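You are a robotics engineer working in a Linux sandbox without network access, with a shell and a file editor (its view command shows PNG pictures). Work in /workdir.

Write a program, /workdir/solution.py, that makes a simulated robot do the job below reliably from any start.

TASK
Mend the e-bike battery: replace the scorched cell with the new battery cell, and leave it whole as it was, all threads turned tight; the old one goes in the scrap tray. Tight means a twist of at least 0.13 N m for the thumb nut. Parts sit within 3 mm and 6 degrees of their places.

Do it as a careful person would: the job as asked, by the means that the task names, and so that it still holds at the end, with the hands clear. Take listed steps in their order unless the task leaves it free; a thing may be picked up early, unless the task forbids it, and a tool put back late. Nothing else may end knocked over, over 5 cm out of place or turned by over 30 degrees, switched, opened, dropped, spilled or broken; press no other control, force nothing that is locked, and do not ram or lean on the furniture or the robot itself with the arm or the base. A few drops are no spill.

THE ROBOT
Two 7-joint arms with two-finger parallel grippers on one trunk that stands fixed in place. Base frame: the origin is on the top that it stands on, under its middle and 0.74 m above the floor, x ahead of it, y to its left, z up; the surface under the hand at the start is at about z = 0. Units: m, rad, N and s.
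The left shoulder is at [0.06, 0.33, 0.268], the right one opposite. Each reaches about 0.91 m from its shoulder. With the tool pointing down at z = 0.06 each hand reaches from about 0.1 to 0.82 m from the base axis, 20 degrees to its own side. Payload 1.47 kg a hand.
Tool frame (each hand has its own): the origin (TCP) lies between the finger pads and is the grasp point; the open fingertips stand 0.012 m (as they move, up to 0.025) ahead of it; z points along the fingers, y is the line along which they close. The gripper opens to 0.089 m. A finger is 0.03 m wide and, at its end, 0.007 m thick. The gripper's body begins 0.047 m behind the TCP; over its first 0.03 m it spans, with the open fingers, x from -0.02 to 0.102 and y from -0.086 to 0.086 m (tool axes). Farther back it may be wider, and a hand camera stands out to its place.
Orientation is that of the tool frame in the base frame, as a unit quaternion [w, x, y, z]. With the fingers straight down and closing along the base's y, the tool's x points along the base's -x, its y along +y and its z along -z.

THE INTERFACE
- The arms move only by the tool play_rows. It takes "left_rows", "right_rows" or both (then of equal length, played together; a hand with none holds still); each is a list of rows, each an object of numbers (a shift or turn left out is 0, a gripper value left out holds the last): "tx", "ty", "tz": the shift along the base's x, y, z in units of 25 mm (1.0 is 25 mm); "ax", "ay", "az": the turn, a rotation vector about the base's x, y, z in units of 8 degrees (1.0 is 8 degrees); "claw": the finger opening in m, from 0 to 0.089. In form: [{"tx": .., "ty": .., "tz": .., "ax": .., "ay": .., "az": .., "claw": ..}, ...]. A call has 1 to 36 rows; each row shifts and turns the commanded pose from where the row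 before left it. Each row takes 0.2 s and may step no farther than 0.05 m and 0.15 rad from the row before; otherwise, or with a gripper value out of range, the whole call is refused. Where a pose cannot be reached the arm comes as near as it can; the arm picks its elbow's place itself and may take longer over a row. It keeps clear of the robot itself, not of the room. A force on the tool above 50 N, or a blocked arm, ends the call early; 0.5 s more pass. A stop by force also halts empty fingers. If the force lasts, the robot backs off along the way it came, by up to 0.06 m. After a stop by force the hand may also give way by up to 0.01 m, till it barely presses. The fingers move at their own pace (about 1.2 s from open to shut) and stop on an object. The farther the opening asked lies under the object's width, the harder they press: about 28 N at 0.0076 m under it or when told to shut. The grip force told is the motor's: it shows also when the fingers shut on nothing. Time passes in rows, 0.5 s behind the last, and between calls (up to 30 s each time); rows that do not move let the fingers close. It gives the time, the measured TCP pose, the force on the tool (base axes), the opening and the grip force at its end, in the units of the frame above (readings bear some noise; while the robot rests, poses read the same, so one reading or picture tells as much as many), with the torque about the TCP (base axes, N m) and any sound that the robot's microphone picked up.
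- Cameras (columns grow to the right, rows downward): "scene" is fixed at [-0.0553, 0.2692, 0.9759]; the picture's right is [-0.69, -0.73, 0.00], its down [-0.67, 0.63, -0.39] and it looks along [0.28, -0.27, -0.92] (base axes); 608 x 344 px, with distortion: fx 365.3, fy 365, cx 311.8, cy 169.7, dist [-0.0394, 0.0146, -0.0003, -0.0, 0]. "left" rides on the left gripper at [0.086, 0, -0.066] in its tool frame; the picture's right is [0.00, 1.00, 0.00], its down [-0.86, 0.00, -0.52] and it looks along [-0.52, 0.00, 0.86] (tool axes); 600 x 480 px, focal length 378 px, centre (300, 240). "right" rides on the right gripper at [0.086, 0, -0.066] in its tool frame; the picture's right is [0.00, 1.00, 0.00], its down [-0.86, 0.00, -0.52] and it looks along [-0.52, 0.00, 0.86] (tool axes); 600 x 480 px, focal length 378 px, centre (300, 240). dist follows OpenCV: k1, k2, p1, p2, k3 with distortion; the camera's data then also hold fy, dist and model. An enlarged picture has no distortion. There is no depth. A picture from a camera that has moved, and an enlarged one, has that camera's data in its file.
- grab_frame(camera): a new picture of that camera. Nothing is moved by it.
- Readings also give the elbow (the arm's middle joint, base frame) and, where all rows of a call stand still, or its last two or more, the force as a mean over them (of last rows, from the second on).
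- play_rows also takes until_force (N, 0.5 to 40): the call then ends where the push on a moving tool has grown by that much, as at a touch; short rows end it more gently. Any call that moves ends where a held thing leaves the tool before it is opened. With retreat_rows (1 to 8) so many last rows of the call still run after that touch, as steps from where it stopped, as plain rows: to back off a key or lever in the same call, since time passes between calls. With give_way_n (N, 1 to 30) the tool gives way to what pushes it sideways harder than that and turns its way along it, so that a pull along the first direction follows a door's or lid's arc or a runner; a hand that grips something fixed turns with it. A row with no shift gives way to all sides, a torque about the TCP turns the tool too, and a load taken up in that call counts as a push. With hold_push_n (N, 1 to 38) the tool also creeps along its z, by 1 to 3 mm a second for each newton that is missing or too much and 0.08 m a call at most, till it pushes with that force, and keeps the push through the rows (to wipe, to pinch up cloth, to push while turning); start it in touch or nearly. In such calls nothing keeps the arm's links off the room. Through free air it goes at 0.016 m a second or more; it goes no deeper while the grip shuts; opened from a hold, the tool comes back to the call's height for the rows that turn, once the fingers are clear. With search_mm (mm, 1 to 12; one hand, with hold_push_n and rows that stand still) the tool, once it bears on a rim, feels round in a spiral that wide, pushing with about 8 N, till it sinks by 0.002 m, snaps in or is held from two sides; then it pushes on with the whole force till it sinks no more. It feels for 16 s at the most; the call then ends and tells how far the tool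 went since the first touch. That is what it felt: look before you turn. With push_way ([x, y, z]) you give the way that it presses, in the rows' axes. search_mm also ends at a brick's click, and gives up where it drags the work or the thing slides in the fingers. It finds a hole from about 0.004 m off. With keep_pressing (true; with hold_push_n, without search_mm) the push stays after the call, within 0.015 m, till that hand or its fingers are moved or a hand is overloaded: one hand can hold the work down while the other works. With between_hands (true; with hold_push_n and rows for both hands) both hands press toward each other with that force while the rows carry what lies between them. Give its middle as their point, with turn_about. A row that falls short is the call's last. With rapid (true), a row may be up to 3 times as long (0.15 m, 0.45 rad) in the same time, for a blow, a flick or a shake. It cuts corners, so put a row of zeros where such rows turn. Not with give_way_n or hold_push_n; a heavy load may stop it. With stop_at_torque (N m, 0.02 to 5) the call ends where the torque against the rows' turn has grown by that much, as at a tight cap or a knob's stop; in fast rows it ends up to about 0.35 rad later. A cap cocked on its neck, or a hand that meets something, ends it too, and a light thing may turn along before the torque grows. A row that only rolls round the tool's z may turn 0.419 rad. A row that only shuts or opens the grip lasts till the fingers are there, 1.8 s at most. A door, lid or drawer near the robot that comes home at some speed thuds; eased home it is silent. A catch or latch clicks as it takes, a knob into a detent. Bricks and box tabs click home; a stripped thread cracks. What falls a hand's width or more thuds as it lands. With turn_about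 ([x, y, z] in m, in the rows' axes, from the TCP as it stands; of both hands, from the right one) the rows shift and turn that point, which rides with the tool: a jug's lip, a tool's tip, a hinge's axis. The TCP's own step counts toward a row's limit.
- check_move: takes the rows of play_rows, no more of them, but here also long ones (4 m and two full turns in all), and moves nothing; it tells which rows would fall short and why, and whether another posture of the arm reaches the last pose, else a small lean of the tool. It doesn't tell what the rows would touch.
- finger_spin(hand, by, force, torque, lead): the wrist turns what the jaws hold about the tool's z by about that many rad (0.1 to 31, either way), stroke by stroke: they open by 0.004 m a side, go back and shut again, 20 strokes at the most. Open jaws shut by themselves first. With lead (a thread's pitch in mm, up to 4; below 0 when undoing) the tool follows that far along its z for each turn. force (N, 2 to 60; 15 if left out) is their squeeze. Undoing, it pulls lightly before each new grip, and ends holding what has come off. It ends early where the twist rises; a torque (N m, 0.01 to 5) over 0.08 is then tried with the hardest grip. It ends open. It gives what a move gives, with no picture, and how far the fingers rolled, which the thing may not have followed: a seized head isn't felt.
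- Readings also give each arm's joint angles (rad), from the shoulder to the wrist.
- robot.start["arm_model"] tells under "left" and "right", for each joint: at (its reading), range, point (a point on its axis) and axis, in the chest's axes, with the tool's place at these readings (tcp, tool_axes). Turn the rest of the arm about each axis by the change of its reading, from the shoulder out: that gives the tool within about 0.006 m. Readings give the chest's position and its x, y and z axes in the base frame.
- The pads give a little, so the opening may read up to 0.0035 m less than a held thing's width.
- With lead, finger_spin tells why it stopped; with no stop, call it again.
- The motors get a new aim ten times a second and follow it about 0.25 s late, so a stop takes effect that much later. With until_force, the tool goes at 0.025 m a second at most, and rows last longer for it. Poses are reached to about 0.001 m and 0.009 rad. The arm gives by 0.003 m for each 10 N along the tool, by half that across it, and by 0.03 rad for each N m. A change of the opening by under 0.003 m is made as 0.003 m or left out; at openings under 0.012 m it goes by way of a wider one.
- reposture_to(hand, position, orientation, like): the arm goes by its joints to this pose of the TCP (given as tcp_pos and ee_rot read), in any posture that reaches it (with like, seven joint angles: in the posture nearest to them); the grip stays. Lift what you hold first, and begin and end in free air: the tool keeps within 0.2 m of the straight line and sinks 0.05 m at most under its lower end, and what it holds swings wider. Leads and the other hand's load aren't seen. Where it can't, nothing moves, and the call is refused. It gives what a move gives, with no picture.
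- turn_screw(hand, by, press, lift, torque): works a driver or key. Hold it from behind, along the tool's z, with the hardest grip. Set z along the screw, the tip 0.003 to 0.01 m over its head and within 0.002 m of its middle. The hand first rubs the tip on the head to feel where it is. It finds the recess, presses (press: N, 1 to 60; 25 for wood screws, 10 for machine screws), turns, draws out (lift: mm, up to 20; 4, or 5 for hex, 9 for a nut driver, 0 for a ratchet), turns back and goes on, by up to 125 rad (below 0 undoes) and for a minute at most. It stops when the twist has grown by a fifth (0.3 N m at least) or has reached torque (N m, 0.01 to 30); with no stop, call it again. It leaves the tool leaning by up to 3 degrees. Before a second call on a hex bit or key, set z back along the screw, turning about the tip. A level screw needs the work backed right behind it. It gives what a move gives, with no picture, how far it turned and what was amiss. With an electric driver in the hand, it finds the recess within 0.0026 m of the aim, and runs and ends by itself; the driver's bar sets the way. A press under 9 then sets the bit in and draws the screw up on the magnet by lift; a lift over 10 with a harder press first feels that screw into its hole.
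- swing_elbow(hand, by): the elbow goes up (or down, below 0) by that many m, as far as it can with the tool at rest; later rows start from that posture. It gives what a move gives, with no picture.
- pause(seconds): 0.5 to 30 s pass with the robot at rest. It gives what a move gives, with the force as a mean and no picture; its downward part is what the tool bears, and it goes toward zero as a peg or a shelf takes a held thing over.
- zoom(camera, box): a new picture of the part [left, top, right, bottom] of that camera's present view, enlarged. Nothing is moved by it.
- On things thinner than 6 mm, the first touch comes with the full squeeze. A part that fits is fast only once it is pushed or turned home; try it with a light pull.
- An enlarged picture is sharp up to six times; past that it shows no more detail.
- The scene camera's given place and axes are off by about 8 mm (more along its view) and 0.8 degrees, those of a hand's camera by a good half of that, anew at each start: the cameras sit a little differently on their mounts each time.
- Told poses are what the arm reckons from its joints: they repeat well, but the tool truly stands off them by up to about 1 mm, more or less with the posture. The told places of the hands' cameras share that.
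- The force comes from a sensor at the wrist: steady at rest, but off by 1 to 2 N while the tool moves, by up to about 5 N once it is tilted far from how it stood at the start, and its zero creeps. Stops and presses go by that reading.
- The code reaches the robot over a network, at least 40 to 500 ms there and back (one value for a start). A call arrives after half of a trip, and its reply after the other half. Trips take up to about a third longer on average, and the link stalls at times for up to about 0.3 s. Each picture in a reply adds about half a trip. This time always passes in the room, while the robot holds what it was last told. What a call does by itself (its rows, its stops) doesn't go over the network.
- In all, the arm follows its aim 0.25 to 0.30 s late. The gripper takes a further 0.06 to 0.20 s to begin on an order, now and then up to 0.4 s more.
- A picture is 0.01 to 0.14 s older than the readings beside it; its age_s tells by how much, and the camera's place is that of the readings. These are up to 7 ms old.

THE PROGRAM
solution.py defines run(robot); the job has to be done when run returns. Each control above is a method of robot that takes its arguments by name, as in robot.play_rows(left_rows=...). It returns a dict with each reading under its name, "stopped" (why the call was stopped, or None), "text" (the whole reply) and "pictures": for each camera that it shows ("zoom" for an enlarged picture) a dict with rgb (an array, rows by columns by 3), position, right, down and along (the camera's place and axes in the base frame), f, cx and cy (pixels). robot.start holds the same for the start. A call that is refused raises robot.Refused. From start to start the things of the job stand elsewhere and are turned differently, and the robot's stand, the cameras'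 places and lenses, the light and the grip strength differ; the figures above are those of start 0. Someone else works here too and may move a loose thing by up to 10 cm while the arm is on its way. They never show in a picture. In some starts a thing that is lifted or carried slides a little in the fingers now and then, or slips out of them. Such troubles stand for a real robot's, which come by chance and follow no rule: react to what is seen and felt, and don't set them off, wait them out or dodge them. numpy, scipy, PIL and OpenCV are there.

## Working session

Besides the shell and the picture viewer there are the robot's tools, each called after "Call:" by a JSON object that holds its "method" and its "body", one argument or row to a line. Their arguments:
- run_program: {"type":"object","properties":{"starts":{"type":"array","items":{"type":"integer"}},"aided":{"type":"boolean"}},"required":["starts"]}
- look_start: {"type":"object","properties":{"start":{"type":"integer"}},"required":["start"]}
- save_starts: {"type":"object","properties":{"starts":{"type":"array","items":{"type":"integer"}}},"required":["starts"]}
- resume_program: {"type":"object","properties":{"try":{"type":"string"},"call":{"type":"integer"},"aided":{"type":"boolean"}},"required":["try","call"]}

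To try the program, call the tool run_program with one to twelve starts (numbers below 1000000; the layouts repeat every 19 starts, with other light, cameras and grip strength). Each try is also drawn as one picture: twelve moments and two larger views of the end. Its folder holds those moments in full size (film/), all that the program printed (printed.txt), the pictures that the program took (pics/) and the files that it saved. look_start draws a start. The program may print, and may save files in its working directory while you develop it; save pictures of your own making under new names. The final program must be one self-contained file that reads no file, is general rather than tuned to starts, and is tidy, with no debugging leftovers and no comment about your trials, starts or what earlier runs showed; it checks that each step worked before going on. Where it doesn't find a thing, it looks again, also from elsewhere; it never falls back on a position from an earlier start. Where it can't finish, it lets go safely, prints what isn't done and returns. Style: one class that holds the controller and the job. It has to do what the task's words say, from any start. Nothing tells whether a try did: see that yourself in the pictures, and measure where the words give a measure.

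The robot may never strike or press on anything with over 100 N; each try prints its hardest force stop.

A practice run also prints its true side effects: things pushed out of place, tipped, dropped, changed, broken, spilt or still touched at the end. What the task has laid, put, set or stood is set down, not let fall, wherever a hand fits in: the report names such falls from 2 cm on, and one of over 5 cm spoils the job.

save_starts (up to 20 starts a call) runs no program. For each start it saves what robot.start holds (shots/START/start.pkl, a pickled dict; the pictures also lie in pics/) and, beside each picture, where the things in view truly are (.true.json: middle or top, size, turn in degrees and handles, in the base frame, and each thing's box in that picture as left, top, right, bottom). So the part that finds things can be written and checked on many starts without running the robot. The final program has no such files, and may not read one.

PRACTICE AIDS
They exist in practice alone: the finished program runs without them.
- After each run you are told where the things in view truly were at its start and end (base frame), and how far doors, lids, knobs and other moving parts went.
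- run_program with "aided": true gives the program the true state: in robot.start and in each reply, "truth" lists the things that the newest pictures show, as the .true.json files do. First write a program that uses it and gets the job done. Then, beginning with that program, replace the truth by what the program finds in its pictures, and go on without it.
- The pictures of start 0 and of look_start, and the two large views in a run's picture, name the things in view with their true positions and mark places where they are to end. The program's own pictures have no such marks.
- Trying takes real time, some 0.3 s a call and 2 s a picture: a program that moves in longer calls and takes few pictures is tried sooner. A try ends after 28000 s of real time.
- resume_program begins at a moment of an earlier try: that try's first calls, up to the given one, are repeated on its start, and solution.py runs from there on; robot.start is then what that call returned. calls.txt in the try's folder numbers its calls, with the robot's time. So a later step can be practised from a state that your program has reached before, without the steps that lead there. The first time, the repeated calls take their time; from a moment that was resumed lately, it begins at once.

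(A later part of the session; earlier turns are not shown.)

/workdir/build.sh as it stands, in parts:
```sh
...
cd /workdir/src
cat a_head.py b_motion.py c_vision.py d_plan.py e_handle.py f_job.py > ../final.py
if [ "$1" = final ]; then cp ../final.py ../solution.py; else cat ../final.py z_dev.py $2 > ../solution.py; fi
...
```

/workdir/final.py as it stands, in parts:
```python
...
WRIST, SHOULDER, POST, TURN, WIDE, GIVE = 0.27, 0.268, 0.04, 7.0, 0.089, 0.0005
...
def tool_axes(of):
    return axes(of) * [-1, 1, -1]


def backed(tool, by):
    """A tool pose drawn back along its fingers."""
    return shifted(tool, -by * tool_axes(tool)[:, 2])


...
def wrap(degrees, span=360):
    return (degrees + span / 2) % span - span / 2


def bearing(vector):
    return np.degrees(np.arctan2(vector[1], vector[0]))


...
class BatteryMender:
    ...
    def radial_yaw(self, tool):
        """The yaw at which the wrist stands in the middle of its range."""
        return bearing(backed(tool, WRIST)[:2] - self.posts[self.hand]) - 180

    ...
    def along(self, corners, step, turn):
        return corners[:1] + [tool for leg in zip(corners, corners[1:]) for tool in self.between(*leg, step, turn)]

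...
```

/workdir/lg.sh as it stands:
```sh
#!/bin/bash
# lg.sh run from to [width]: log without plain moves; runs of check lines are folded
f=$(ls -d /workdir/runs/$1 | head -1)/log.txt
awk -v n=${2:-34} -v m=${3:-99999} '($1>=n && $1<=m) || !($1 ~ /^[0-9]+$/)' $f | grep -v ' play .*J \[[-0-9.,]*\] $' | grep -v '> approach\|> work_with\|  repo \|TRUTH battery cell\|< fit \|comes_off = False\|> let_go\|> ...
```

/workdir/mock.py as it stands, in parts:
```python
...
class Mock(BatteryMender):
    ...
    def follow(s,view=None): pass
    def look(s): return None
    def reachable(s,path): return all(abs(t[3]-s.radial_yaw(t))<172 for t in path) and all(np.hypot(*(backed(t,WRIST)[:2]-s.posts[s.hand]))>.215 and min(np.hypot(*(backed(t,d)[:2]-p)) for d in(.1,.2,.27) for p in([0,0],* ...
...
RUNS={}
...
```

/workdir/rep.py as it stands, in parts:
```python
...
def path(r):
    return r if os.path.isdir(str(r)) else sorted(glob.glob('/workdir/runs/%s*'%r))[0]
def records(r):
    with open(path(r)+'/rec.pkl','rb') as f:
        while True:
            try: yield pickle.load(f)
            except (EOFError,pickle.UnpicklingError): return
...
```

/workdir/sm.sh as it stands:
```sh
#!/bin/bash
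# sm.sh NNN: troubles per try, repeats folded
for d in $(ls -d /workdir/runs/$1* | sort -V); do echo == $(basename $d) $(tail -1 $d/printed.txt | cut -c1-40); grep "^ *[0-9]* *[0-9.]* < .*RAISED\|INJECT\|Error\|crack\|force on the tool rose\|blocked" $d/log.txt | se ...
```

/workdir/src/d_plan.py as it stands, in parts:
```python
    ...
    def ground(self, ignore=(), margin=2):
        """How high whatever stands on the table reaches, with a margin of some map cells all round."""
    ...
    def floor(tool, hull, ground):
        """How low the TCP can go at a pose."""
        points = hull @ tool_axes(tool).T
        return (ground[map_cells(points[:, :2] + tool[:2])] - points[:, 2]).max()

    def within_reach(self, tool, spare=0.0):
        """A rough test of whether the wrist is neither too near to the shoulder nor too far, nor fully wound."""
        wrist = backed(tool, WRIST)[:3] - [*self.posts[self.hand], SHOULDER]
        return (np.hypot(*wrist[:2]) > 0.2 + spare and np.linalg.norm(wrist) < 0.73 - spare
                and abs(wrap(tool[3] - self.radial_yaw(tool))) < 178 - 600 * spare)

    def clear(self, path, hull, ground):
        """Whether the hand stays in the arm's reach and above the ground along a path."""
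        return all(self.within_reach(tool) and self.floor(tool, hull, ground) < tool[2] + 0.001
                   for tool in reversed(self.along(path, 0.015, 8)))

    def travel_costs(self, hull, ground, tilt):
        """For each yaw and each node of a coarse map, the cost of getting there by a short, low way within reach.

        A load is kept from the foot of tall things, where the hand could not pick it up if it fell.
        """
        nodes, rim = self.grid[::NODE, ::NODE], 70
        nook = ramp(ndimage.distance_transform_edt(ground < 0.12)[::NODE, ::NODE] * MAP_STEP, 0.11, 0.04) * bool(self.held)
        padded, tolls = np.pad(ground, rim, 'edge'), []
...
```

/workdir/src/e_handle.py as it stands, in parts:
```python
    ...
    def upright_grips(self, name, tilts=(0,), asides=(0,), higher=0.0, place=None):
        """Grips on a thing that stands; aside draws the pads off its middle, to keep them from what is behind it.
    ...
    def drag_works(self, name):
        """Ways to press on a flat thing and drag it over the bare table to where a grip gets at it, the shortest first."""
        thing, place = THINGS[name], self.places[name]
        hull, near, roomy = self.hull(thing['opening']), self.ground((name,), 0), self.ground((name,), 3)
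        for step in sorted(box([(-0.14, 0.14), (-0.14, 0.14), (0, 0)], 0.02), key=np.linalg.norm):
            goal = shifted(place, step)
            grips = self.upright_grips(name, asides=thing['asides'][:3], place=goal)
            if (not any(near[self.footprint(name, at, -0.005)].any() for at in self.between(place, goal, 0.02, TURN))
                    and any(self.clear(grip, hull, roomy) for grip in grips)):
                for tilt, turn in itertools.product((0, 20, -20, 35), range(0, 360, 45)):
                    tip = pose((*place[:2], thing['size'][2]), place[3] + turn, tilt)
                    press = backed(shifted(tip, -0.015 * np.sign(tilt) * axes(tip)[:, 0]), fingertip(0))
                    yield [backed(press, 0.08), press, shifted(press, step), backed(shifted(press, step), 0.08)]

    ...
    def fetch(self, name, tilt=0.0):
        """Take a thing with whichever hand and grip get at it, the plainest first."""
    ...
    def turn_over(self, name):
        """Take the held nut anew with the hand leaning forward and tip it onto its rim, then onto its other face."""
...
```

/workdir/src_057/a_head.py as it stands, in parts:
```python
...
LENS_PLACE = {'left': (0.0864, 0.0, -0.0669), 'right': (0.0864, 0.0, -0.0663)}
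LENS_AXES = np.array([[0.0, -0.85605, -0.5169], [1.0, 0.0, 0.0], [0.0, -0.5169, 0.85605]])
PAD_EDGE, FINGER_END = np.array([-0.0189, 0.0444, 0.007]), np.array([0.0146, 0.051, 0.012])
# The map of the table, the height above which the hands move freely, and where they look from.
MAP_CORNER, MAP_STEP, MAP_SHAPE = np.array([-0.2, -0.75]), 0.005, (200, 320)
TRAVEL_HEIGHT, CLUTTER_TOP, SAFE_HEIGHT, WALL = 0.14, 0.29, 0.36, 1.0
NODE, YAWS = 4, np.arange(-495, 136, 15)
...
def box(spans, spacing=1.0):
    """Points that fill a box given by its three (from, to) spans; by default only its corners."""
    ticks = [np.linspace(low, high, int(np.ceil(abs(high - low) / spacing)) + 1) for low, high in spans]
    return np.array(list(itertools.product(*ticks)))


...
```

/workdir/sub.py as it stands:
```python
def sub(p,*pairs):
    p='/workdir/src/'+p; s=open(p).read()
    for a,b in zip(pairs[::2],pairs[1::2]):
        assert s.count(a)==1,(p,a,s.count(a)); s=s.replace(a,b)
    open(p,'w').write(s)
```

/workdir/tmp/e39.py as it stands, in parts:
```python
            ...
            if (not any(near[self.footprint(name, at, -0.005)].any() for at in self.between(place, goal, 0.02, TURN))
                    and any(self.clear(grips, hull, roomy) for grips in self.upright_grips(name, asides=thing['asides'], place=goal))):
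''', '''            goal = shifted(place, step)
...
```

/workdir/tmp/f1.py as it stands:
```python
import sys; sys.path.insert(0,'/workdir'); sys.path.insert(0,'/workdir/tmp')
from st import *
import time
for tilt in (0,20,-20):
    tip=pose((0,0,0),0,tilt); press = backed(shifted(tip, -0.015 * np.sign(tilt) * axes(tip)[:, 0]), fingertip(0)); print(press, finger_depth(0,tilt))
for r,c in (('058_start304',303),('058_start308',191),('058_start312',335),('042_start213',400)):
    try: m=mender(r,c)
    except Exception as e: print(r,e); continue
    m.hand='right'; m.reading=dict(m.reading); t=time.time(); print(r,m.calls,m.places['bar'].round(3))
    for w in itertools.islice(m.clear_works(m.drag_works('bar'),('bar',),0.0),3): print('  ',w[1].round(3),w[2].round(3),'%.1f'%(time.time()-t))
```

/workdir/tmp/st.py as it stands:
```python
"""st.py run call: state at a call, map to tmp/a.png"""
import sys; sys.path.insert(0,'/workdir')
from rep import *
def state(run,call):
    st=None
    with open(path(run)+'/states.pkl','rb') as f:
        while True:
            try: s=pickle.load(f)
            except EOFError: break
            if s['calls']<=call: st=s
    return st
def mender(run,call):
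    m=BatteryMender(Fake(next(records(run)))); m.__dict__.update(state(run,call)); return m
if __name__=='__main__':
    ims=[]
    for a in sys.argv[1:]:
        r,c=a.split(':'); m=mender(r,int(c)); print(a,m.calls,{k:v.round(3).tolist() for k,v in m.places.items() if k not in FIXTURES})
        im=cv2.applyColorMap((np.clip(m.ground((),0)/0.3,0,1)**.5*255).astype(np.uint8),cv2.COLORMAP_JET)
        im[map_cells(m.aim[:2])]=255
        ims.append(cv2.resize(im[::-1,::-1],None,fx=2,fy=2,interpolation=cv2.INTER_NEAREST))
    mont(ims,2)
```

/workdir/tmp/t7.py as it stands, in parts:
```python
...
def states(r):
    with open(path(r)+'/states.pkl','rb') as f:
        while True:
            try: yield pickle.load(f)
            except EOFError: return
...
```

View /workdir/runs/059_start308/film.png

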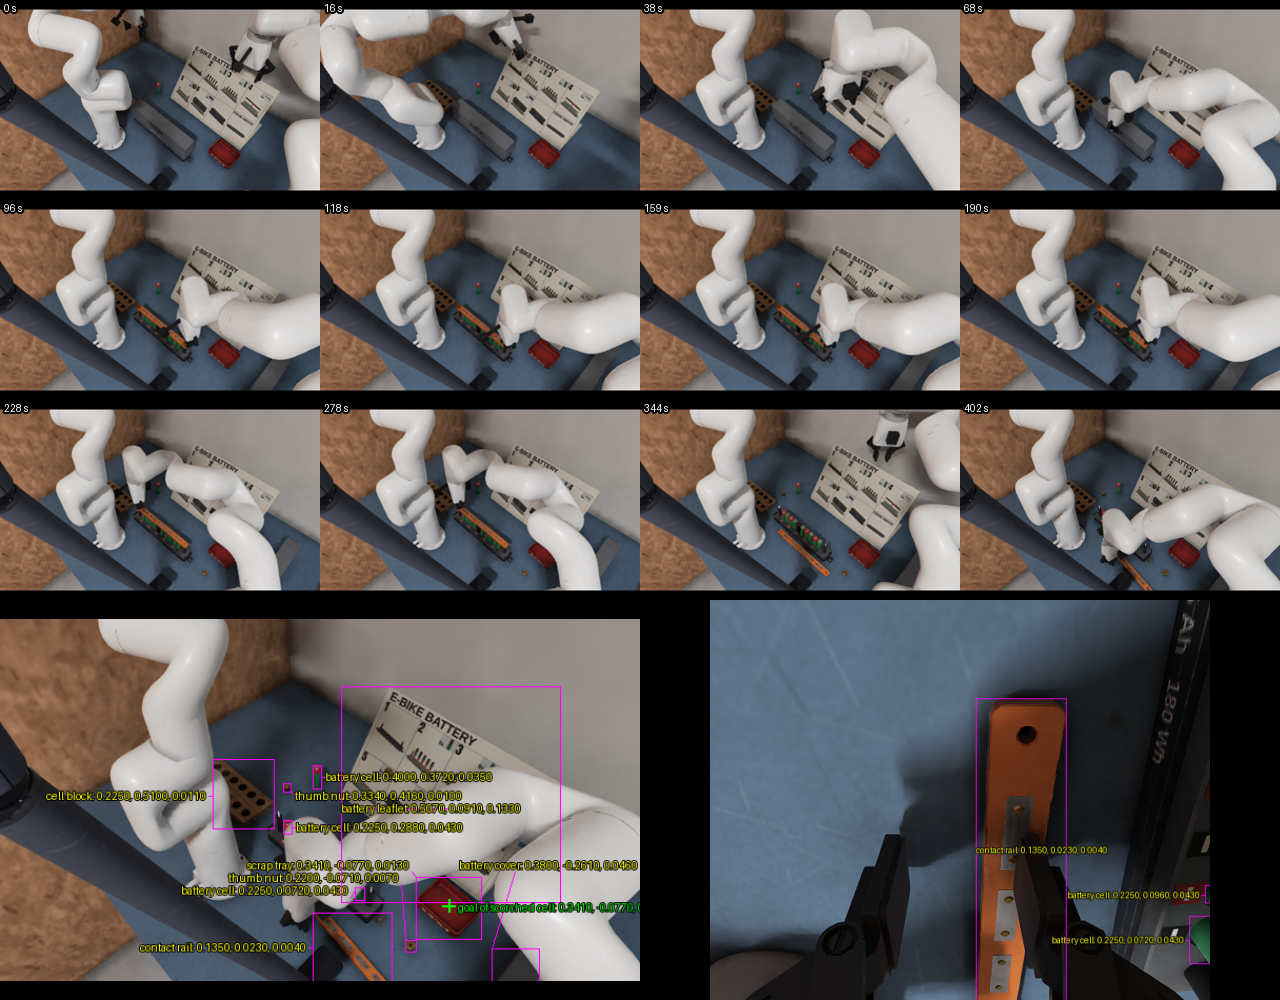

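```bash
cd /workdir; cat tmp/fk.py; cat > tmp/f2.py <<'E'
import sys; sys.path.insert(0,'/workdir'); sys.path.insert(0,'/workdir/tmp')
from rep import *
import re
model=next(records('058_start311'))['arm_model']
def pts(hand,j):
    m=model[hand]; turn, shift, out = np.eye(3), np.array([0, 0, SHOULDER]), []
    for point, axis, angle in zip(m['point'], m['axis'], np.array(j) - m['at']):
        point, axis = turn @ point + shift, turn @ axis
        step = cv2.Rodrigues(axis * angle)[0]; turn, shift = step @ turn, step @ (shift - point) + point
        out.append(point)
    return np.array(out), turn@m['tcp']+shift
rows=[]
for d in sorted(glob.glob('runs/05[1-8]*/log.txt')):
    for l in open(d):
        g=re.search(r'aim \[(.*?)\] at \[(.*?)\].*J (\[.*?\])',l)
        if not g: continue
        a=np.array(g.group(1).split(),float)
        if a[4]<40 or a[2]>0.05: continue
        j=eval(g.group(3)); at=np.array(eval(g.group(2)))
        best=min(('left','right'),key=lambda h: np.linalg.norm(pts(h,j)[1]-at))
        p,t=pts(best,j); post=np.array(model[best]['point'][0][:2])
        off=wrap(a[3]-(bearing(backed(a,WRIST)[:2]-post)-180))
        rows.append((round(off),round(a[4]),*((p[5]-t)@tool_axes(a)).round(2),round(p[5][2]-t[2]+at[2],3),j[5],d[5:-8]))
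seen=set()
for r in sorted(rows,key=lambda r:abs(r[0])):
    k=(r[0]//6,r[1],r[-1])
    if k not in seen: seen.add(k); print(*r)
E
python tmp/f2.py | head -70
```

```text
import sys; sys.path.insert(0,'/workdir'); sys.path.insert(0,'/workdir/tmp')
from st import *
for a in sys.argv[1:]:
    run,call=a.split(':'); call=int(call); it=records(run); S=next(it)
    for k,(name,arg,rep) in enumerate(it,1):
        if k==call: break
    m=mender(run,call); print({k:v.round(3).tolist() for k,v in m.places.items() if k in('cover','tray','base')})
    model=S['arm_model']['right']; joints=np.array(rep['right_joint angles'])
    turn, shift = np.eye(3), np.array([0, 0, SHOULDER])
    for point, axis, angle in zip(model['point'], model['axis'], joints - model['at']):
        point, axis = turn @ point + shift, turn @ axis
        step = cv2.Rodrigues(axis * angle)[0]
        turn, shift = step @ turn, step @ (shift - point) + point
        print(point.round(3),axis.round(2))
    print('tcp',rep['right_tcp_pos'],rep['text'].split('\n')[-1][:200])
print(model['range'])
-2 47 0.1 -0.08 -0.22 0.395 0.7 054_start256
-2 46 -0.08 -0.01 -0.24 0.135 -1.0 054_start256
-4 47 -0.06 -0.02 -0.25 0.158 -1.0 053_start287
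-4 47 -0.09 0.0 -0.24 0.131 -1.1 053_start288
-4 47 -0.08 -0.04 -0.24 0.133 -1.1 054_start286
-4 47 -0.06 -0.04 -0.25 0.155 -1.1 054_start294
-4 47 -0.09 -0.02 -0.24 0.131 -1.1 058_start307
-5 47 -0.06 -0.05 -0.25 0.173 -1.0 053_start290
5 47 -0.06 -0.01 -0.25 0.152 -0.9 054_start293
6 47 -0.07 0.01 -0.25 0.171 -0.8 054_start293
11 47 -0.08 0.0 -0.25 0.136 -0.9 054_start266
12 47 -0.06 -0.02 -0.25 0.181 -0.8 054_start266
12 47 -0.05 0.02 -0.25 0.183 -0.8 054_start285
16 47 -0.05 -0.06 -0.25 0.28 -0.3 053_start266
16 47 0.07 -0.01 -0.25 0.34 0.6 057_start266
18 55 0.08 0.0 -0.24 0.262 0.6 058_start309
19 47 0.14 0.07 -0.2 0.371 0.7 053_start266
-22 47 0.1 0.02 -0.24 0.284 0.4 054_start298
23 47 -0.06 0.05 -0.24 0.169 -1.3 054_start266
26 47 0.08 -0.03 -0.24 0.252 0.5 058_start311
27 47 0.08 -0.03 -0.24 0.274 0.4 053_start273
27 47 0.08 -0.03 -0.24 0.274 0.4 053_start292
28 47 0.02 0.07 -0.25 0.21 0.1 053_start290
30 47 0.09 -0.02 -0.24 0.273 0.2 053_start273
30 47 0.07 -0.02 -0.25 0.272 0.4 053_start292
32 47 -0.07 0.02 -0.25 0.171 -1.2 054_start266
32 47 0.16 -0.03 -0.2 0.384 1.1 054_start285
38 47 0.08 -0.02 -0.25 0.274 0.5 054_start296
40 47 0.08 -0.04 -0.24 0.274 0.4 053_start292
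40 47 0.08 -0.02 -0.24 0.275 0.5 054_start293
44 47 0.06 -0.04 -0.25 0.266 0.5 053_start292
-48 47 0.09 0.05 -0.24 0.255 0.6 054_start298
49 47 0.06 -0.05 -0.24 0.262 0.4 054_start286
-49 47 0.07 0.04 -0.25 0.268 0.6 054_start298
51 47 0.04 -0.03 -0.25 0.254 0.6 054_start300
54 47 0.07 -0.01 -0.25 0.269 0.6 054_start300
55 47 0.01 0.09 -0.24 0.225 -0.1 053_start292
56 47 0.07 -0.03 -0.25 0.27 0.6 053_start262
57 47 -0.05 0.01 -0.25 0.198 -1.0 053_start273
62 47 0.06 -0.04 -0.25 0.263 0.5 058_start311
63 47 -0.01 -0.08 -0.25 0.209 -0.1 054_start286
64 47 0.08 -0.03 -0.24 0.275 0.6 053_start286
64 47 0.07 -0.03 -0.25 0.272 0.6 053_start287
66 47 0.06 -0.02 -0.25 0.265 0.7 053_start286
66 47 0.07 -0.02 -0.25 0.247 0.7 053_start287
67 47 0.04 -0.07 -0.25 0.244 0.4 053_start290
70 47 0.07 -0.03 -0.25 0.247 0.7 054_start296
-71 47 0.07 0.03 -0.25 0.25 0.7 054_start286
-74 47 0.08 0.03 -0.24 0.273 0.6 054_start286
74 47 -0.08 -0.0 -0.24 0.155 -0.8 054_start300
78 47 0.06 -0.07 -0.24 0.259 0.7 053_start262
85 47 0.05 0.0 -0.25 0.269 -0.1 053_start273
88 47 0.07 -0.04 -0.25 0.269 0.7 054_start299
90 47 0.06 -0.02 -0.25 0.243 0.8 054_start300
91 47 0.08 -0.04 -0.24 0.274 0.7 053_start288
-91 47 0.06 0.03 -0.25 0.265 1.0 053_start289
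-91 47 0.08 0.05 -0.24 0.271 0.7 058_start302
91 45 0.07 -0.02 -0.25 0.258 0.9 058_start313
93 45 0.06 -0.04 -0.25 0.249 0.8 053_start266
-93 47 0.06 0.02 -0.25 0.264 0.8 057_start266
-94 47 0.07 0.04 -0.25 0.271 0.7 054_start297
-95 47 0.06 0.03 -0.25 0.263 0.9 054_start299
-96 47 0.07 0.04 -0.24 0.271 0.8 053_start291
97 47 0.07 -0.02 -0.25 0.25 0.8 054_start299
-98 47 0.08 0.03 -0.24 0.274 0.8 053_start291
-99 47 0.07 0.02 -0.25 0.25 0.8 054_start297
100 47 0.04 -0.08 -0.24 0.221 1.0 053_start290
118 47 0.08 -0.03 -0.24 0.274 1.0 053_start289
-128 47 0.06 0.07 -0.24 0.255 1.5 053_start290
148 47 0.23 -0.08 -0.08 0.251 0.5 054_start296
```

```bash
cd /workdir; cat > tmp/e40.py <<'E'
from sub import sub
sub('e_handle.py', '''self.upright_grips(name, asides=thing['asides'][:3], place=goal)''', '''self.upright_grips(name, asides=thing['asides'], place=goal)''',
 '''self.ground((name,), 0), self.ground((name,), 3)''', '''self.ground((name,), 0), self.ground((name,), 4)''')
sub('d_plan.py', '''        """Whether the hand stays in the arm's reach and above the ground along a path."""
        return all(self.within_reach(tool) and self.floor(tool, hull, ground) < tool[2] + 0.001
                   for tool in reversed(self.along(path, 0.015, 8)))
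''', '''        """Whether the hand stays in the arm's reach and above the ground along a path.

        Where it leans far back toward the shoulder, the end of the forearm may hang low and counts too.
        """
        def parts(tool):
            low = tool[4] > 40 and abs(wrap(tool[3] - self.radial_yaw(tool))) < 80
            return np.r_[hull, box(FOREARM_END, 0.025)] if low else hull

        return all(self.within_reach(tool) and self.floor(tool, parts(tool), ground) < tool[2] + 0.001
                   for tool in reversed(self.along(path, 0.015, 8)))
''')
sub('a_head.py', '''PAD_EDGE, FINGER_END = np.array([-0.0189, 0.0444, 0.007]), np.array([0.0146, 0.051, 0.012])
''', '''PAD_EDGE, FINGER_END = np.array([-0.0189, 0.0444, 0.007]), np.array([0.0146, 0.051, 0.012])
# The box in the tool frame that the end of the forearm fills when the wrist is bent backward.
FOREARM_END = ((-0.15, -0.05), (-0.05, 0.05), (-0.295, -0.22))
''')
E
PYTHONPATH=. python tmp/e40.py; ./build.sh; python tmp/f1.py; cat > tmp/f3.py <<'E'
import sys; sys.path.insert(0,'/workdir'); sys.path.insert(0,'/workdir/tmp')
from mock import *
from t7 import states
# in every layout: can the nut be turned over and a lying cell be stood up?
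for k in sorted(RUNS):
    ds=[d for d in sorted(glob.glob('/workdir/runs/05*_start*')) if int(d.split('start')[1])%19==k and os.path.exists(d+'/states.pkl')]
    for d in ds[::-1]:
        r=os.path.basename(d); ss=[s for s in states(r) if s['step']==9 and not s['held'] and not s['lost']]
        if ss: break
    else: print(k,'none'); continue
    s=ss[0]; s.pop('step'); s.pop('calls'); s['posts']={h:np.array(next(records(r))['arm_model'][h]['point'][0][:2]) for h in LENS_PLACE}
    m=Mock(s,False); t=time.time()
    try:
        m.fetch('second nut'); m.turn_over('second nut'); res='ok'
    except RuntimeError as e: res=str(e)
    print(k,r,res,[e[2] for e in m.events if e[0]=='put'],'%.0fs'%(time.time()-t),flush=True)
E
timeout 500 python tmp/f3.py
```

```text
1603 final.py
[0.    0.    0.025 0.    0.   ] 0.025
[-0.0055  0.      0.0286  0.     20.    ] 0.028622617669532745
[  0.0055   0.       0.0286   0.     -20.    ] 0.028622617669532745
058_start304 303 [  0.168   0.076   0.004 -94.486   0.   ]
   [ 0.168  0.076  0.034 -4.486  0.   ] [ 0.122  0.123  0.034 -4.486  0.   ] 0.1
   [   0.168    0.076    0.033 -184.486    0.   ] [   0.122    0.123    0.033 -184.486    0.   ] 0.1
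   [ 0.168  0.076  0.034 -4.486  0.   ] [ 0.122  0.16   0.034 -4.486  0.   ] 0.2
058_start308 191 [  0.17    0.119   0.004 -90.692   0.   ]
   [ 0.164  0.119  0.037 -0.692 20.   ] [ 0.136  0.016  0.037 -0.692 20.   ] 0.6
   [ 0.17   0.119  0.034 -0.692  0.   ] [ 0.161 -0.003  0.034 -0.692  0.   ] 0.6
   [ 0.164  0.119  0.037 -0.692 20.   ] [ 0.155 -0.003  0.037 -0.692 20.   ] 0.6
058_start312 335 [  0.216   0.071   0.004 -94.251   0.   ]
042_start213 265 [  0.157   0.11    0.004 -89.935   0.   ]
   [0.157 0.11  0.034 0.065 0.   ] [0.166 0.045 0.034 0.065 0.   ] 0.1
   [ 0.152  0.11   0.037  0.065 20.   ] [ 0.161  0.045  0.037  0.065 20.   ] 0.1
   [  0.157   0.11    0.034 -89.935   0.   ] [  0.148   0.026   0.034 -89.935   0.   ] 0.2Traceback (most recent call last):
  File "/workdir/tmp/f3.py", line 14, in <module>
    m.fetch('second nut'); m.turn_over('second nut'); res='ok'
    ~~~~~~~^^^^^^^^^^^^^^
  File "/workdir/devsol.py", line 1264, in fetch
    remedy(name)
    ~~~~~~^^^^^^
  File "/workdir/devsol.py", line 765, in peer_at
    self.carve(self.look(), 0)
    ~~~~~~~~~~^^^^^^^^^^^^^^^^
  File "/workdir/devsol.py", line 498, in carve
    bare = cv2.morphologyEx((self.mask(view, colour) > 0.5).astype(np.uint8), cv2.MORPH_OPEN, np.ones((3, 3)))
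                             ~~~~~~~~~^^^^^^^^^^^^^^
  File "/workdir/devsol.py", line 475, in mask
    if colour not in view['masks']:
                     ~~~~^^^^^^^^^
TypeError: 'NoneType' object is not subscriptable
```

```bash
cd /workdir; sed -i 's/self.ground((name,), 0), self.ground((name,), 4)/self.ground((name,), 0), self.ground((name,), 3)/' src/e_handle.py; ./build.sh; sed -i 's/^    def look(s): return None/    def look(s): return None\n    def carve(s,*a): pass/' mock.py; sed -i "s/if s\['step'\]==9 and not s\['held'\] and not s\['lost'\]\]/if s['step']==9 and not s['held'] and not s['lost'] and not s['fallen']]/" tmp/f3.py; timeout 550 python tmp/f3.py
```

```text
1603 final.py
0 054_start285 ok [[0.32, 0.22, 0.027, -89.878, 0.0], [0.324, -0.166, 0.03, -14.878, 47.0], [0.3, -0.156, 0.03, -89.878, 47.0]] 9s
1 054_start286 ok [[0.34, -0.22, 0.027, -164.891, 0.0], [0.38, -0.115, 0.03, -89.891, 47.0], [0.38, 0.134, 0.03, -89.891, 47.0]] 3s
2 058_start306 ok [[0.16, 0.01, 0.027, -104.895, 0.0], [0.36, -0.235, 0.03, -89.895, 47.0], [0.36, -0.226, 0.03, -89.895, 47.0]] 3s
3 053_start288 ok [[0.16, 0.0, 0.027, -105.034, 0.0], [0.13, 0.075, 0.03, -90.034, 47.0], [0.156, 0.105, 0.03, -105.034, 47.0]] 3s
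4 none
5 053_start290 ok [[0.6, -0.05, 0.027, -150.016, 0.0], [0.607, -0.094, 0.03, -75.016, 47.0], [0.6, -0.076, 0.03, -90.016, 47.0]] 2s
6 053_start291 ok [[0.31, -0.11, 0.027, -104.975, 0.0], [0.275, -0.09, 0.03, -179.975, 47.0], [0.295, -0.106, 0.03, -194.975, 47.0]] 3s
7 053_start292 ok [[0.27, 0.13, 0.027, -90.044, 0.0], [0.483, -0.134, 0.03, -105.044, 47.0], [0.505, -0.064, 0.03, -165.044, 47.0]] 2s
8 054_start293 ok [[0.55, -0.36, 0.027, -180.038, 0.0], [0.505, -0.37, 0.03, -180.038, 47.0], [0.534, -0.36, 0.03, -180.038, 47.0]] 3s
9 051_start275 ok [[0.16, 0.12, 0.027, -105.062, 0.0], [0.153, 0.096, 0.03, -105.062, 47.0], [0.156, 0.105, 0.03, -105.062, 47.0]] 3s
10 051_start276 ok [[0.17, 0.03, 0.027, -104.938, 0.0], [0.32, -0.225, 0.03, -89.938, 47.0], [0.316, -0.215, 0.03, -104.938, 47.0]] 4s
11 054_start296 ok [[0.28, -0.01, 0.031, -105.017, -15.0], [0.28, -0.105, 0.03, -90.017, 47.0], [0.284, -0.055, 0.03, -75.017, 47.0]] 3s
12 054_start297 ok [[0.12, 0.1, 0.027, -105.063, 0.0], [0.337, -0.278, 0.03, -240.063, 47.0], [0.342, -0.306, 0.03, -240.063, 47.0]] 3s
13 051_start279 ok [[0.52, -0.25, 0.027, -165.024, 0.0], [0.557, -0.196, 0.03, -285.024, 47.0], [0.53, -0.254, 0.03, -270.024, 47.0]] 3s
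14 054_start299 ok [[0.38, -0.4, 0.027, -195.035, 0.0], [0.347, -0.358, 0.03, -240.035, 47.0], [0.342, -0.356, 0.03, -240.035, 47.0]] 3s
15 054_start300 ok [[0.3, 0.23, 0.027, -149.972, 0.0], [0.336, -0.053, 0.03, -74.972, 47.0], [0.334, -0.055, 0.03, -74.972, 47.0]] 3s
16 051_start282 ok [[0.16, 0.12, 0.027, -104.888, 0.0], [0.154, 0.096, 0.03, -104.888, 47.0], [0.156, 0.105, 0.03, -104.888, 47.0]] 3s
17 058_start302 ok [[0.16, 0.12, 0.027, -104.816, 0.0], [0.154, 0.096, 0.03, -104.816, 47.0], [0.156, 0.105, 0.03, -104.816, 47.0]] 2s
18 058_start303 ok [[0.29, 0.14, 0.027, -120.046, 0.0], [0.297, 0.116, 0.03, -75.046, 47.0], [0.294, 0.125, 0.03, -75.046, 47.0]] 2s
```

```bash
cd /workdir; grep -n "^INJECT\|^LIMIT" solution.py; rm -rf src_059; cp -r src src_059
```

```text
1611:INJECT = 0.0
1612:LIMIT = 1200
```

Call:
{"method": "run_program", "body": {
  "starts": [314,315,316,317,318,319,320,321,322,323,324,325],
  "aided": false
}}

```text
start 314: the program ran to its end; ended at 805 s after 359 calls; force stops 0; side effects: none; picture: runs/060_start314/film.png
truly, at the start (base frame, m): battery cell middle [0.211, 0.025, 0.035], turned 41.0 degrees; battery cover middle [0.275, 0.03, 0.06], turned -90.0 degrees; pack scrap top [0.146, -0.098, 0.004], turned 10.0 degrees; battery leaflet middle [0.495, -0.024, 0.133], turned -91.0 degrees; cell block middle [0.275, 0.36, 0.011], turned -90.0 degrees; scrap tray middle [0.146, -0.098, 0.013], turned 10.0 degrees
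truly, at the end (base frame, m): battery cell middle [0.275, 0.042, 0.043], turned 19.0 degrees; battery cover middle [0.275, 0.03, 0.06], turned -90.0 degrees; scorched cell middle [0.146, -0.098, 0.039], turned -110.0 degrees; pack scrap top [0.146, -0.098, 0.004], turned 10.0 degrees; battery leaflet middle [0.495, -0.024, 0.133], turned -91.0 degrees
The battery is mended.

start 315: the program ran to its end; ended at 957 s after 448 calls; force stops 0; side effects: none; picture: runs/060_start315/film.png
truly, at the start (base frame, m): battery cell middle [0.032, 0.243, 0.035], turned 152.0 degrees; battery cover middle [0.175, 0.13, 0.06], turned -90.0 degrees; pack scrap top [0.105, -0.154, 0.004], turned -126.0 degrees; battery leaflet middle [0.441, 0.09, 0.133], turned -84.0 degrees; cell block middle [0.175, 0.46, 0.011], turned -90.0 degrees
truly, at the end (base frame, m): battery cell middle [0.175, 0.142, 0.043], turned 20.0 degrees; battery cover middle [0.175, 0.13, 0.06], turned -90.0 degrees; scorched cell middle [0.106, -0.155, 0.039], turned -104.0 degrees; pack scrap top [0.105, -0.154, 0.004], turned -126.0 degrees
The battery is mended.

start 316: the program ran to its end; ended at 838 s after 401 calls; force stops 0; side effects: none; picture: runs/060_start316/film.png
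truly, at the start (base frame, m): battery cell middle [0.026, 0.244, 0.035], turned 63.0 degrees; battery cover middle [0.225, 0.13, 0.06], turned -90.0 degrees; pack scrap top [0.147, -0.186, 0.004], turned -54.0 degrees; battery leaflet middle [0.508, 0.011, 0.133], turned -101.0 degrees; scrap tray middle [0.147, -0.186, 0.013], turned -54.0 degrees; cell block middle [0.225, 0.46, 0.011], turned -90.0 degrees
truly, at the end (base frame, m): battery cell middle [0.225, 0.143, 0.043], turned -94.0 degrees; battery cover middle [0.225, 0.13, 0.06], turned -90.0 degrees; scorched cell middle [0.148, -0.184, 0.039], turned -121.0 degrees; pack scrap top [0.147, -0.186, 0.004], turned -54.0 degrees
The battery is mended.

start 317: the program ran to its end; ended at 571 s after 350 calls; force stops 0; side effects: none; picture: runs/060_start317/film.png
truly, at the start (base frame, m): battery cover middle [0.225, 0.18, 0.06], turned -90.0 degrees; pack scrap top [0.209, -0.077, 0.004], turned -110.0 degrees; battery leaflet middle [0.485, 0.249, 0.133], turned -82.0 degrees; scrap tray middle [0.209, -0.077, 0.013], turned -110.0 degrees
truly, at the end (base frame, m): 
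Stopped because there is no room for the new cell. Not done: fit the new cell; put the bar back on; put the second nut back on; put the first nut back on; put the cover back on

start 318: the program ran to its end; ended at 769 s after 375 calls; force stops 0; side effects: none; picture: runs/060_start318/film.png
truly, at the start (base frame, m): battery cell middle [0.154, 0.226, 0.035], turned -45.0 degrees; battery cover middle [0.275, 0.03, 0.06], turned -90.0 degrees; pack scrap top [0.376, 0.003, 0.004], turned 89.0 degrees; battery leaflet middle [0.581, -0.081, 0.133], turned -100.0 degrees; scrap tray middle [0.376, 0.003, 0.013], turned 89.0 degrees; cell block middle [0.275, 0.36, 0.011], turned -90.0 degrees
truly, at the end (base frame, m): battery cell middle [0.275, 0.042, 0.043], turned -35.0 degrees; battery cover middle [0.275, 0.03, 0.06], turned -90.0 degrees; scorched cell middle [0.376, 0.004, 0.039], turned -133.0 degrees; pack scrap top [0.376, 0.003, 0.004], turned 89.0 degrees; battery leaflet middle [0.581, -0.081, 0.133], turned -100.0 degrees
The battery is mended.

start 319: the program ran to its end; ended at 828 s after 346 calls; force stops 0; side effects: none; picture: runs/060_start319/film.png
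truly, at the start (base frame, m): battery cell middle [0.33, 0.149, 0.035], turned 93.0 degrees; battery cover middle [0.225, 0.08, 0.06], turned -90.0 degrees; pack scrap top [0.199, -0.169, 0.004], turned -90.0 degrees; battery leaflet middle [0.495, 0.021, 0.133], turned -78.0 degrees; scrap tray middle [0.199, -0.169, 0.013], turned -90.0 degrees; cell block middle [0.225, 0.41, 0.011], turned -90.0 degrees
truly, at the end (base frame, m): battery cell middle [0.225, 0.092, 0.043], turned -42.0 degrees; battery cover middle [0.225, 0.08, 0.06], turned -90.0 degrees; scorched cell middle [0.198, -0.169, 0.039], turned -131.0 degrees; pack scrap top [0.199, -0.169, 0.004], turned -90.0 degrees; scrap tray middle [0.199, -0.169, 0.013], turned -90.0 degrees
The battery is mended.

start 320: the program ran to its end; ended at 708 s after 356 calls; force stops 0; side effects: none; picture: runs/060_start320/film.png
truly, at the start (base frame, m): battery cell middle [0.178, 0.047, 0.035], turned 148.0 degrees; battery cover middle [0.275, 0.03, 0.06], turned -90.0 degrees; pack scrap top [0.157, -0.16, 0.004], turned -66.0 degrees; battery leaflet middle [0.52, 0.039, 0.133], turned -75.0 degrees; cell block middle [0.275, 0.36, 0.011], turned -90.0 degrees; scrap tray middle [0.157, -0.16, 0.013], turned -66.0 degrees
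truly, at the end (base frame, m): battery cover middle [0.275, 0.03, 0.06], turned -90.0 degrees; scorched cell middle [0.155, -0.162, 0.039], turned -120.0 degrees; pack scrap top [0.157, -0.16, 0.004], turned -66.0 degrees
The battery is mended.

start 321: the program ran to its end; ended at 783 s after 379 calls; force stops 0; side effects: none; picture: runs/060_start321/film.png
truly, at the start (base frame, m): battery cell middle [0.188, 0.028, 0.035], turned 70.0 degrees; battery cover middle [0.275, 0.03, 0.06], turned -90.0 degrees; pack scrap top [0.159, -0.239, 0.004], turned -96.0 degrees; battery leaflet middle [0.583, -0.027, 0.133], turned -100.0 degrees; cell block middle [0.275, 0.36, 0.011], turned -90.0 degrees; scrap tray middle [0.159, -0.239, 0.013], turned -96.0 degrees
truly, at the end (base frame, m): battery cell middle [0.275, 0.042, 0.043], turned 45.0 degrees; battery cover middle [0.275, 0.03, 0.06], turned -90.0 degrees; scorched cell middle [0.165, -0.233, 0.039], turned -130.0 degrees; pack scrap top [0.159, -0.239, 0.004], turned -96.0 degrees; scrap tray middle [0.159, -0.239, 0.013], turned -96.0 degrees
The battery is mended.

start 322: the program ran to its end; ended at 982 s after 454 calls; force stops 0; side effects: none; picture: runs/060_start322/film.png
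truly, at the start (base frame, m): battery cell middle [0.232, 0.197, 0.035], turned 17.0 degrees; battery cover middle [0.175, 0.03, 0.06], turned -90.0 degrees; pack scrap top [0.299, -0.229, 0.004], turned -51.0 degrees; battery leaflet middle [0.505, 0.107, 0.133], turned -93.0 degrees; scrap tray middle [0.299, -0.229, 0.013], turned -51.0 degrees
truly, at the end (base frame, m): battery cell middle [0.175, 0.042, 0.043], turned 20.0 degrees; battery cover middle [0.175, 0.03, 0.06], turned -90.0 degrees; scorched cell middle [0.293, -0.235, 0.015], turned -140.0 degrees; pack scrap top [0.299, -0.229, 0.004], turned -51.0 degrees; scrap tray middle [0.299, -0.229, 0.013], turned -51.0 degrees
The battery is mended.

start 323: the program ran to its end; ended at 757 s after 378 calls; force stops 0; side effects: none; picture: runs/060_start323/film.png
truly, at the start (base frame, m): battery cell middle [0.003, 0.233, 0.035], turned -59.0 degrees; battery cover middle [0.225, 0.08, 0.06], turned -90.0 degrees; pack scrap top [0.175, -0.213, 0.004], turned -69.0 degrees; battery leaflet middle [0.472, 0.137, 0.133], turned -101.0 degrees; scrap tray middle [0.175, -0.213, 0.013], turned -69.0 degrees; cell block middle [0.225, 0.41, 0.011], turned -90.0 degrees
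truly, at the end (base frame, m): battery cell middle [0.226, 0.092, 0.043], turned -80.0 degrees; battery cover middle [0.225, 0.08, 0.06], turned -90.0 degrees; scorched cell middle [0.175, -0.212, 0.039], turned -134.0 degrees; pack scrap top [0.175, -0.213, 0.004], turned -69.0 degrees; scrap tray middle [0.175, -0.213, 0.013], turned -69.0 degrees
The battery is mended.

start 324: the program ran to its end; ended at 784 s after 363 calls; force stops 0; side effects: none; picture: runs/060_start324/film.png
truly, at the start (base frame, m): battery cell middle [0.413, 0.312, 0.035], turned 170.0 degrees; battery cover middle [0.275, 0.03, 0.06], turned -90.0 degrees; pack scrap top [0.148, -0.179, 0.004], turned -97.0 degrees; battery leaflet middle [0.585, 0.021, 0.133], turned -100.0 degrees; cell block middle [0.275, 0.36, 0.011], turned -90.0 degrees; scrap tray middle [0.148, -0.179, 0.013], turned -97.0 degrees
truly, at the end (base frame, m): battery cell middle [0.275, 0.042, 0.043], turned 125.0 degrees; battery cover middle [0.275, 0.03, 0.06], turned -90.0 degrees; scorched cell middle [0.147, -0.18, 0.039], turned -120.0 degrees; pack scrap top [0.148, -0.179, 0.004], turned -97.0 degrees
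The battery is mended.

start 325: the program ran to its end; ended at 902 s after 412 calls; force stops 0; side effects: none; picture: runs/060_start325/film.png
truly, at the start (base frame, m): battery cell middle [0.12, -0.036, 0.035], turned -122.0 degrees; battery cover middle [0.275, 0.03, 0.06], turned -90.0 degrees; pack scrap top [0.164, -0.206, 0.004], turned -72.0 degrees; battery leaflet middle [0.512, -0.03, 0.133], turned -79.0 degrees; scrap tray middle [0.164, -0.206, 0.013], turned -72.0 degrees; cell block middle [0.275, 0.36, 0.011], turned -90.0 degrees
truly, at the end (base frame, m): battery cover middle [0.275, 0.03, 0.06], turned -90.0 degrees; scorched cell middle [0.161, -0.208, 0.039], turned 50.0 degrees; pack scrap top [0.164, -0.206, 0.004], turned -72.0 degrees; battery leaflet middle [0.512, -0.03, 0.133], turned -79.0 degrees; scrap tray middle [0.164, -0.206, 0.013], turned -72.0 degrees
The battery is mended.
```

```bash
cd /workdir; ./sm.sh 060 | cut -c1-400; grep -l leant runs/060*/log.txt; ./lg.sh 060_start317 195 350 200 | head -120
```

```text
== 060_start314 The battery is mended.
== 060_start315 The battery is mended.
== 060_start316 The battery is mended.
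== 060_start317 Stopped because there is no room for the
214 the new cell slipped x2; 331 there is no room for the new cell x6
== 060_start318 The battery is mended.
== 060_start319 The battery is mended.
== 060_start320 The battery is mended.
== 060_start321 The battery is mended.
== 060_start322 The battery is mended.
173 the old cell slipped; 304 the second nut slipped; 375 the first nut slipped
== 060_start323 The battery is mended.
151 the bar slipped; 250 the second nut slipped
== 060_start324 The battery is mended.
== 060_start325 The battery is mended.
223 the fingers met something on the way to the bar
 196 410.4 < approach = [[0.38 -0.33 0.36 -180. 0.]] 
 198 414.8 > pick new cell ~ 0.042
 201 421.2 < approach = [[0.0523 0.482 0.1377 -87.093 -30.], [0.0533 0.4621 0.103 -87.093 -30.], [0.0543 0.4421 0.0684 -87.093 -30.], [0.0543 0.4421 0.0764 -87.093 -30.], [0.053 0.4671 0.1197 -87.093 
 202 421.2 < spot new cell [<view 202>] [0.0546 0.4361 0.035 -180. 0.] 0.14 = [[0.0544 0.4349 0.035 -180. 0.], 0.9821] 
 210 430.9 > put_aside
 210 430.9 > put ~
 214 436.5 play 36 aim [0.4258 -0.0484 0.1054 -164.9893 -30.] at [0.1628, 0.4875, 0.1444] w 0.0 g 20.6 F [0.2, -0.7, 0.0] J [-0.2,-0.6,-0.5,2.7,-0.4,1.4,-0.2] !! stopped in row 14 (left hand): the hel
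 214 436.5 < approach RAISED the new cell slipped out of the fingers
 214 436.5 < put RAISED the new cell slipped out of the fingers
 214 436.5 < put_aside RAISED the new cell slipped out of the fingers
 214 436.5 < fit_new_cell RAISED the new cell slipped out of the fingers
 214 436.5 > recover
 217 439.3 < spot new cell [<view 217>] [0.1569 0.4862 0.111 -167.4244 -0.139] 0.3 = [[0.1085 0.5458 0.0105 -64.0585 -90.], 0.8304] (3.3s)
 217 439.3 > fit_new_cell
 217 439.3 > fetch new cell 0
 221 448.6 < approach = [[0.38 0.33 0.36 -180. 0.]] 
 224 453.9 > pick new cell ~ 0.032
 225 454.9 < pick = False 
 225 454.9 > pick new cell ~ 0.032
 227 455.8 check: right row 29: the arm would meet the other arm; short by 0.035 m and 0.0 rad; another posture of the arm reaches the last pose)
   ...2 checks
 228 455.8 < pick = False (0.6s)
 228 455.8 > pick new cell ~ 0.089
 229 458.8 < pick = False 
 231 463.0 > pick new cell ~ 0.032
 232 464.2 < pick = False 
 232 464.2 > pick new cell ~ 0.032
 235 470.3 < approach = [[0.0998 0.5638 0.11 -64.0585 0.], [0.0998 0.5638 0.07 -64.0585 0.], [0.0998 0.5638 0.03 -64.0585 0.], [0.0998 0.5638 0.052 -64.0585 0.], [0.0998 0.5638 0.062 -64.0585 0.]] 
 236 470.3 < spot new cell [<view 236>] [0.1085 0.5458 0.0105 -64.0585 -90.] 0.14 = [[0.1072 0.5471 0.0105 -65.2875 -90.], 0.9821] 
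 244 480.1 > put_aside
 244 480.1 > put ~
 244 480.1 < put = False (2.2s)
 244 480.1 > put ~
 245 480.1 check: left row 2: joint 4 at its end (1 is at the shoulder); short by 0.034 m and 0.087 rad; another posture of the arm reaches the last pose)
   ...56 checks
 303 497.6 play 36 aim [0.4107 -0.0552 0.067 -344.9893 0.] at [0.157, 0.5709, 0.0958] w 0.0 g 23.0 F [0.4, -0.1, 0.2] J [-0.7,-0.6,-0.6,2.9,-0.5,0.8,-0.0] !! stopped in row 12 (left hand): the held th
 303 497.6 < approach RAISED the new cell slipped out of the fingers
 303 497.6 < put RAISED the new cell slipped out of the fingers
 303 497.6 < put_aside RAISED the new cell slipped out of the fingers
 303 497.6 < fit_new_cell RAISED the new cell slipped out of the fingers
 303 497.6 > recover
 306 500.4 < spot new cell [<view 306>] [0.1435 0.5564 0.0761 -132.8665 -89.4293] 0.3 = [[0.1525 0.5968 0.0105 -117.7705 -90.], 0.9018] (0.7s)
 306 500.4 > fit_new_cell
 306 500.4 > fetch new cell 0
 308 505.1 < approach = [[0.38 0.33 0.36 -180. 0.]] 
 311 510.2 > pick new cell ~ 0.032
 312 511.9 < pick = False 
 312 511.9 > pick new cell ~ 0.032
 313 512.9 < pick = False 
 313 512.9 > pick new cell ~ 0.089
 314 515.0 < pick = False 
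 316 519.2 > pick new cell ~ 0.032
 317 520.3 < pick = False 
 317 520.3 > pick new cell ~ 0.032
 318 521.3 < pick = False 
 318 521.3 > pick new cell ~ 0.089
 321 528.5 < approach = [[0.1227 0.6125 0.1037 -207.7705 15.], [0.1319 0.6077 0.0651 -207.7705 15.], [0.141 0.6028 0.0264 -207.7705 15.], [0.141 0.6028 0.0344 -207.7705 15.], [0.1296 0.6089 0.0827 -20
 322 528.5 < spot new cell [<view 322>] [0.1525 0.5968 0.0105 -117.7705 -90.] 0.14 = [[0.153 0.5962 0.0105 -117.2367 -90.], 1] (0.5s)
 330 538.8 > put_aside
 330 538.8 > put ~
 331 538.8 check: left row 5: joint 2, 4 at its end (1 is at the shoulder); short by 0.049 m and 0.122 rad; another posture of the arm reaches the last pose)
 331 538.8 < put = False (1.6s)
 331 538.8 < put_aside RAISED there is no room for the new cell
 331 538.8 < fit_new_cell RAISED there is no room for the new cell
 331 538.8 > recover
 331 538.8 > put_aside
 331 538.8 > put ~
 332 538.8 check: left row 5: joint 2, 4 at its end (1 is at the shoulder); short by 0.049 m and 0.122 rad; another posture of the arm reaches the last pose)
 332 538.8 < put = False (1.6s)
 332 538.8 < put_aside RAISED there is no room for the new cell
 332 538.8 < recover RAISED there is no room for the new cell
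 332 538.8 > recover
 332 538.8 > put_aside
 332 538.8 > put ~
 333 538.8 check: left row 5: joint 2, 4 at its end (1 is at the shoulder); short by 0.049 m and 0.122 rad; another posture of the arm reaches the last pose)
 333 538.8 < put = False (1.5s)
 333 538.8 < put_aside RAISED there is no room for the new cell
 333 538.8 < recover RAISED there is no room for the new cell
 333 538.8 > recover
 333 538.8 > put_aside
 333 538.8 > put ~
 334 538.8 check: left row 5: joint 2, 4 at its end (1 is at the shoulder); short by 0.049 m and 0.122 rad; another posture of the arm reaches the last pose)
 334 538.8 < put = False (1.6s)
 334 538.8 < put_aside RAISED there is no room for the new cell
 334 538.8 < recover RAISED there is no room for the new cell
 334 538.8 > recover
 334 538.8 > put_aside
 334 538.8 > put ~
 335 538.8 check: left row 5: joint 2, 4 at its end (1 is at the shoulder); short by 0.049 m and 0.122 rad; another posture of the arm reaches the last pose)
 335 538.8 < put = False (1.6s)
 335 538.8 < put_aside RAISED there is no room for the new cell
 335 538.8 < recover RAISED there is no room for the new cell
 335 538.8 > recover
 335 538.8 > put_aside
 335 538.8 > put ~
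 336 538.8 check: left row 5: joint 2, 4 at its end (1 is at the shoulder); short by 0.049 m and 0.122 rad; another posture of the arm reaches the last pose)
 336 538.8 < put = False (1.6s)
 336 538.8 < put_aside RAISED there is no room for the new cell
 336 538.8 < recover RAISED there is no room for the new cell
 336 538.8 > give_up
 336 538.8 > put_aside
 336 538.8 > put ~
 337 538.8 check: left row 5: joint 2, 4 at its end (1 is at the shoulder); short by 0.049 m and 0.122 rad; another posture of the arm reaches the last pose)
 337 538.8 < put = False (1.5s)
 337 538.8 < put_aside RAISED there is no room for the new cell
 338 554.4 play 17 {'until_force': 5} aim [0.1301 0.6083 0. -207.2367 15.] at [0.1293, 0.6096, 0.0274] w 0.0699 g 27.5 F [0.2, -0.1, 0.8] J [-0.1,-0.9,-1.6,2.7,-1.0,0.8,-1.3] !! stopped in row 13 (lef
 349 569.0 < approach = [[0.38 0.33 0.36 -180. 0.]] 
 350 570.9 END real 579 s lens [-0.0038 -0.0009 -0.0092 -0.0011 -0.0009 0.0027]
```

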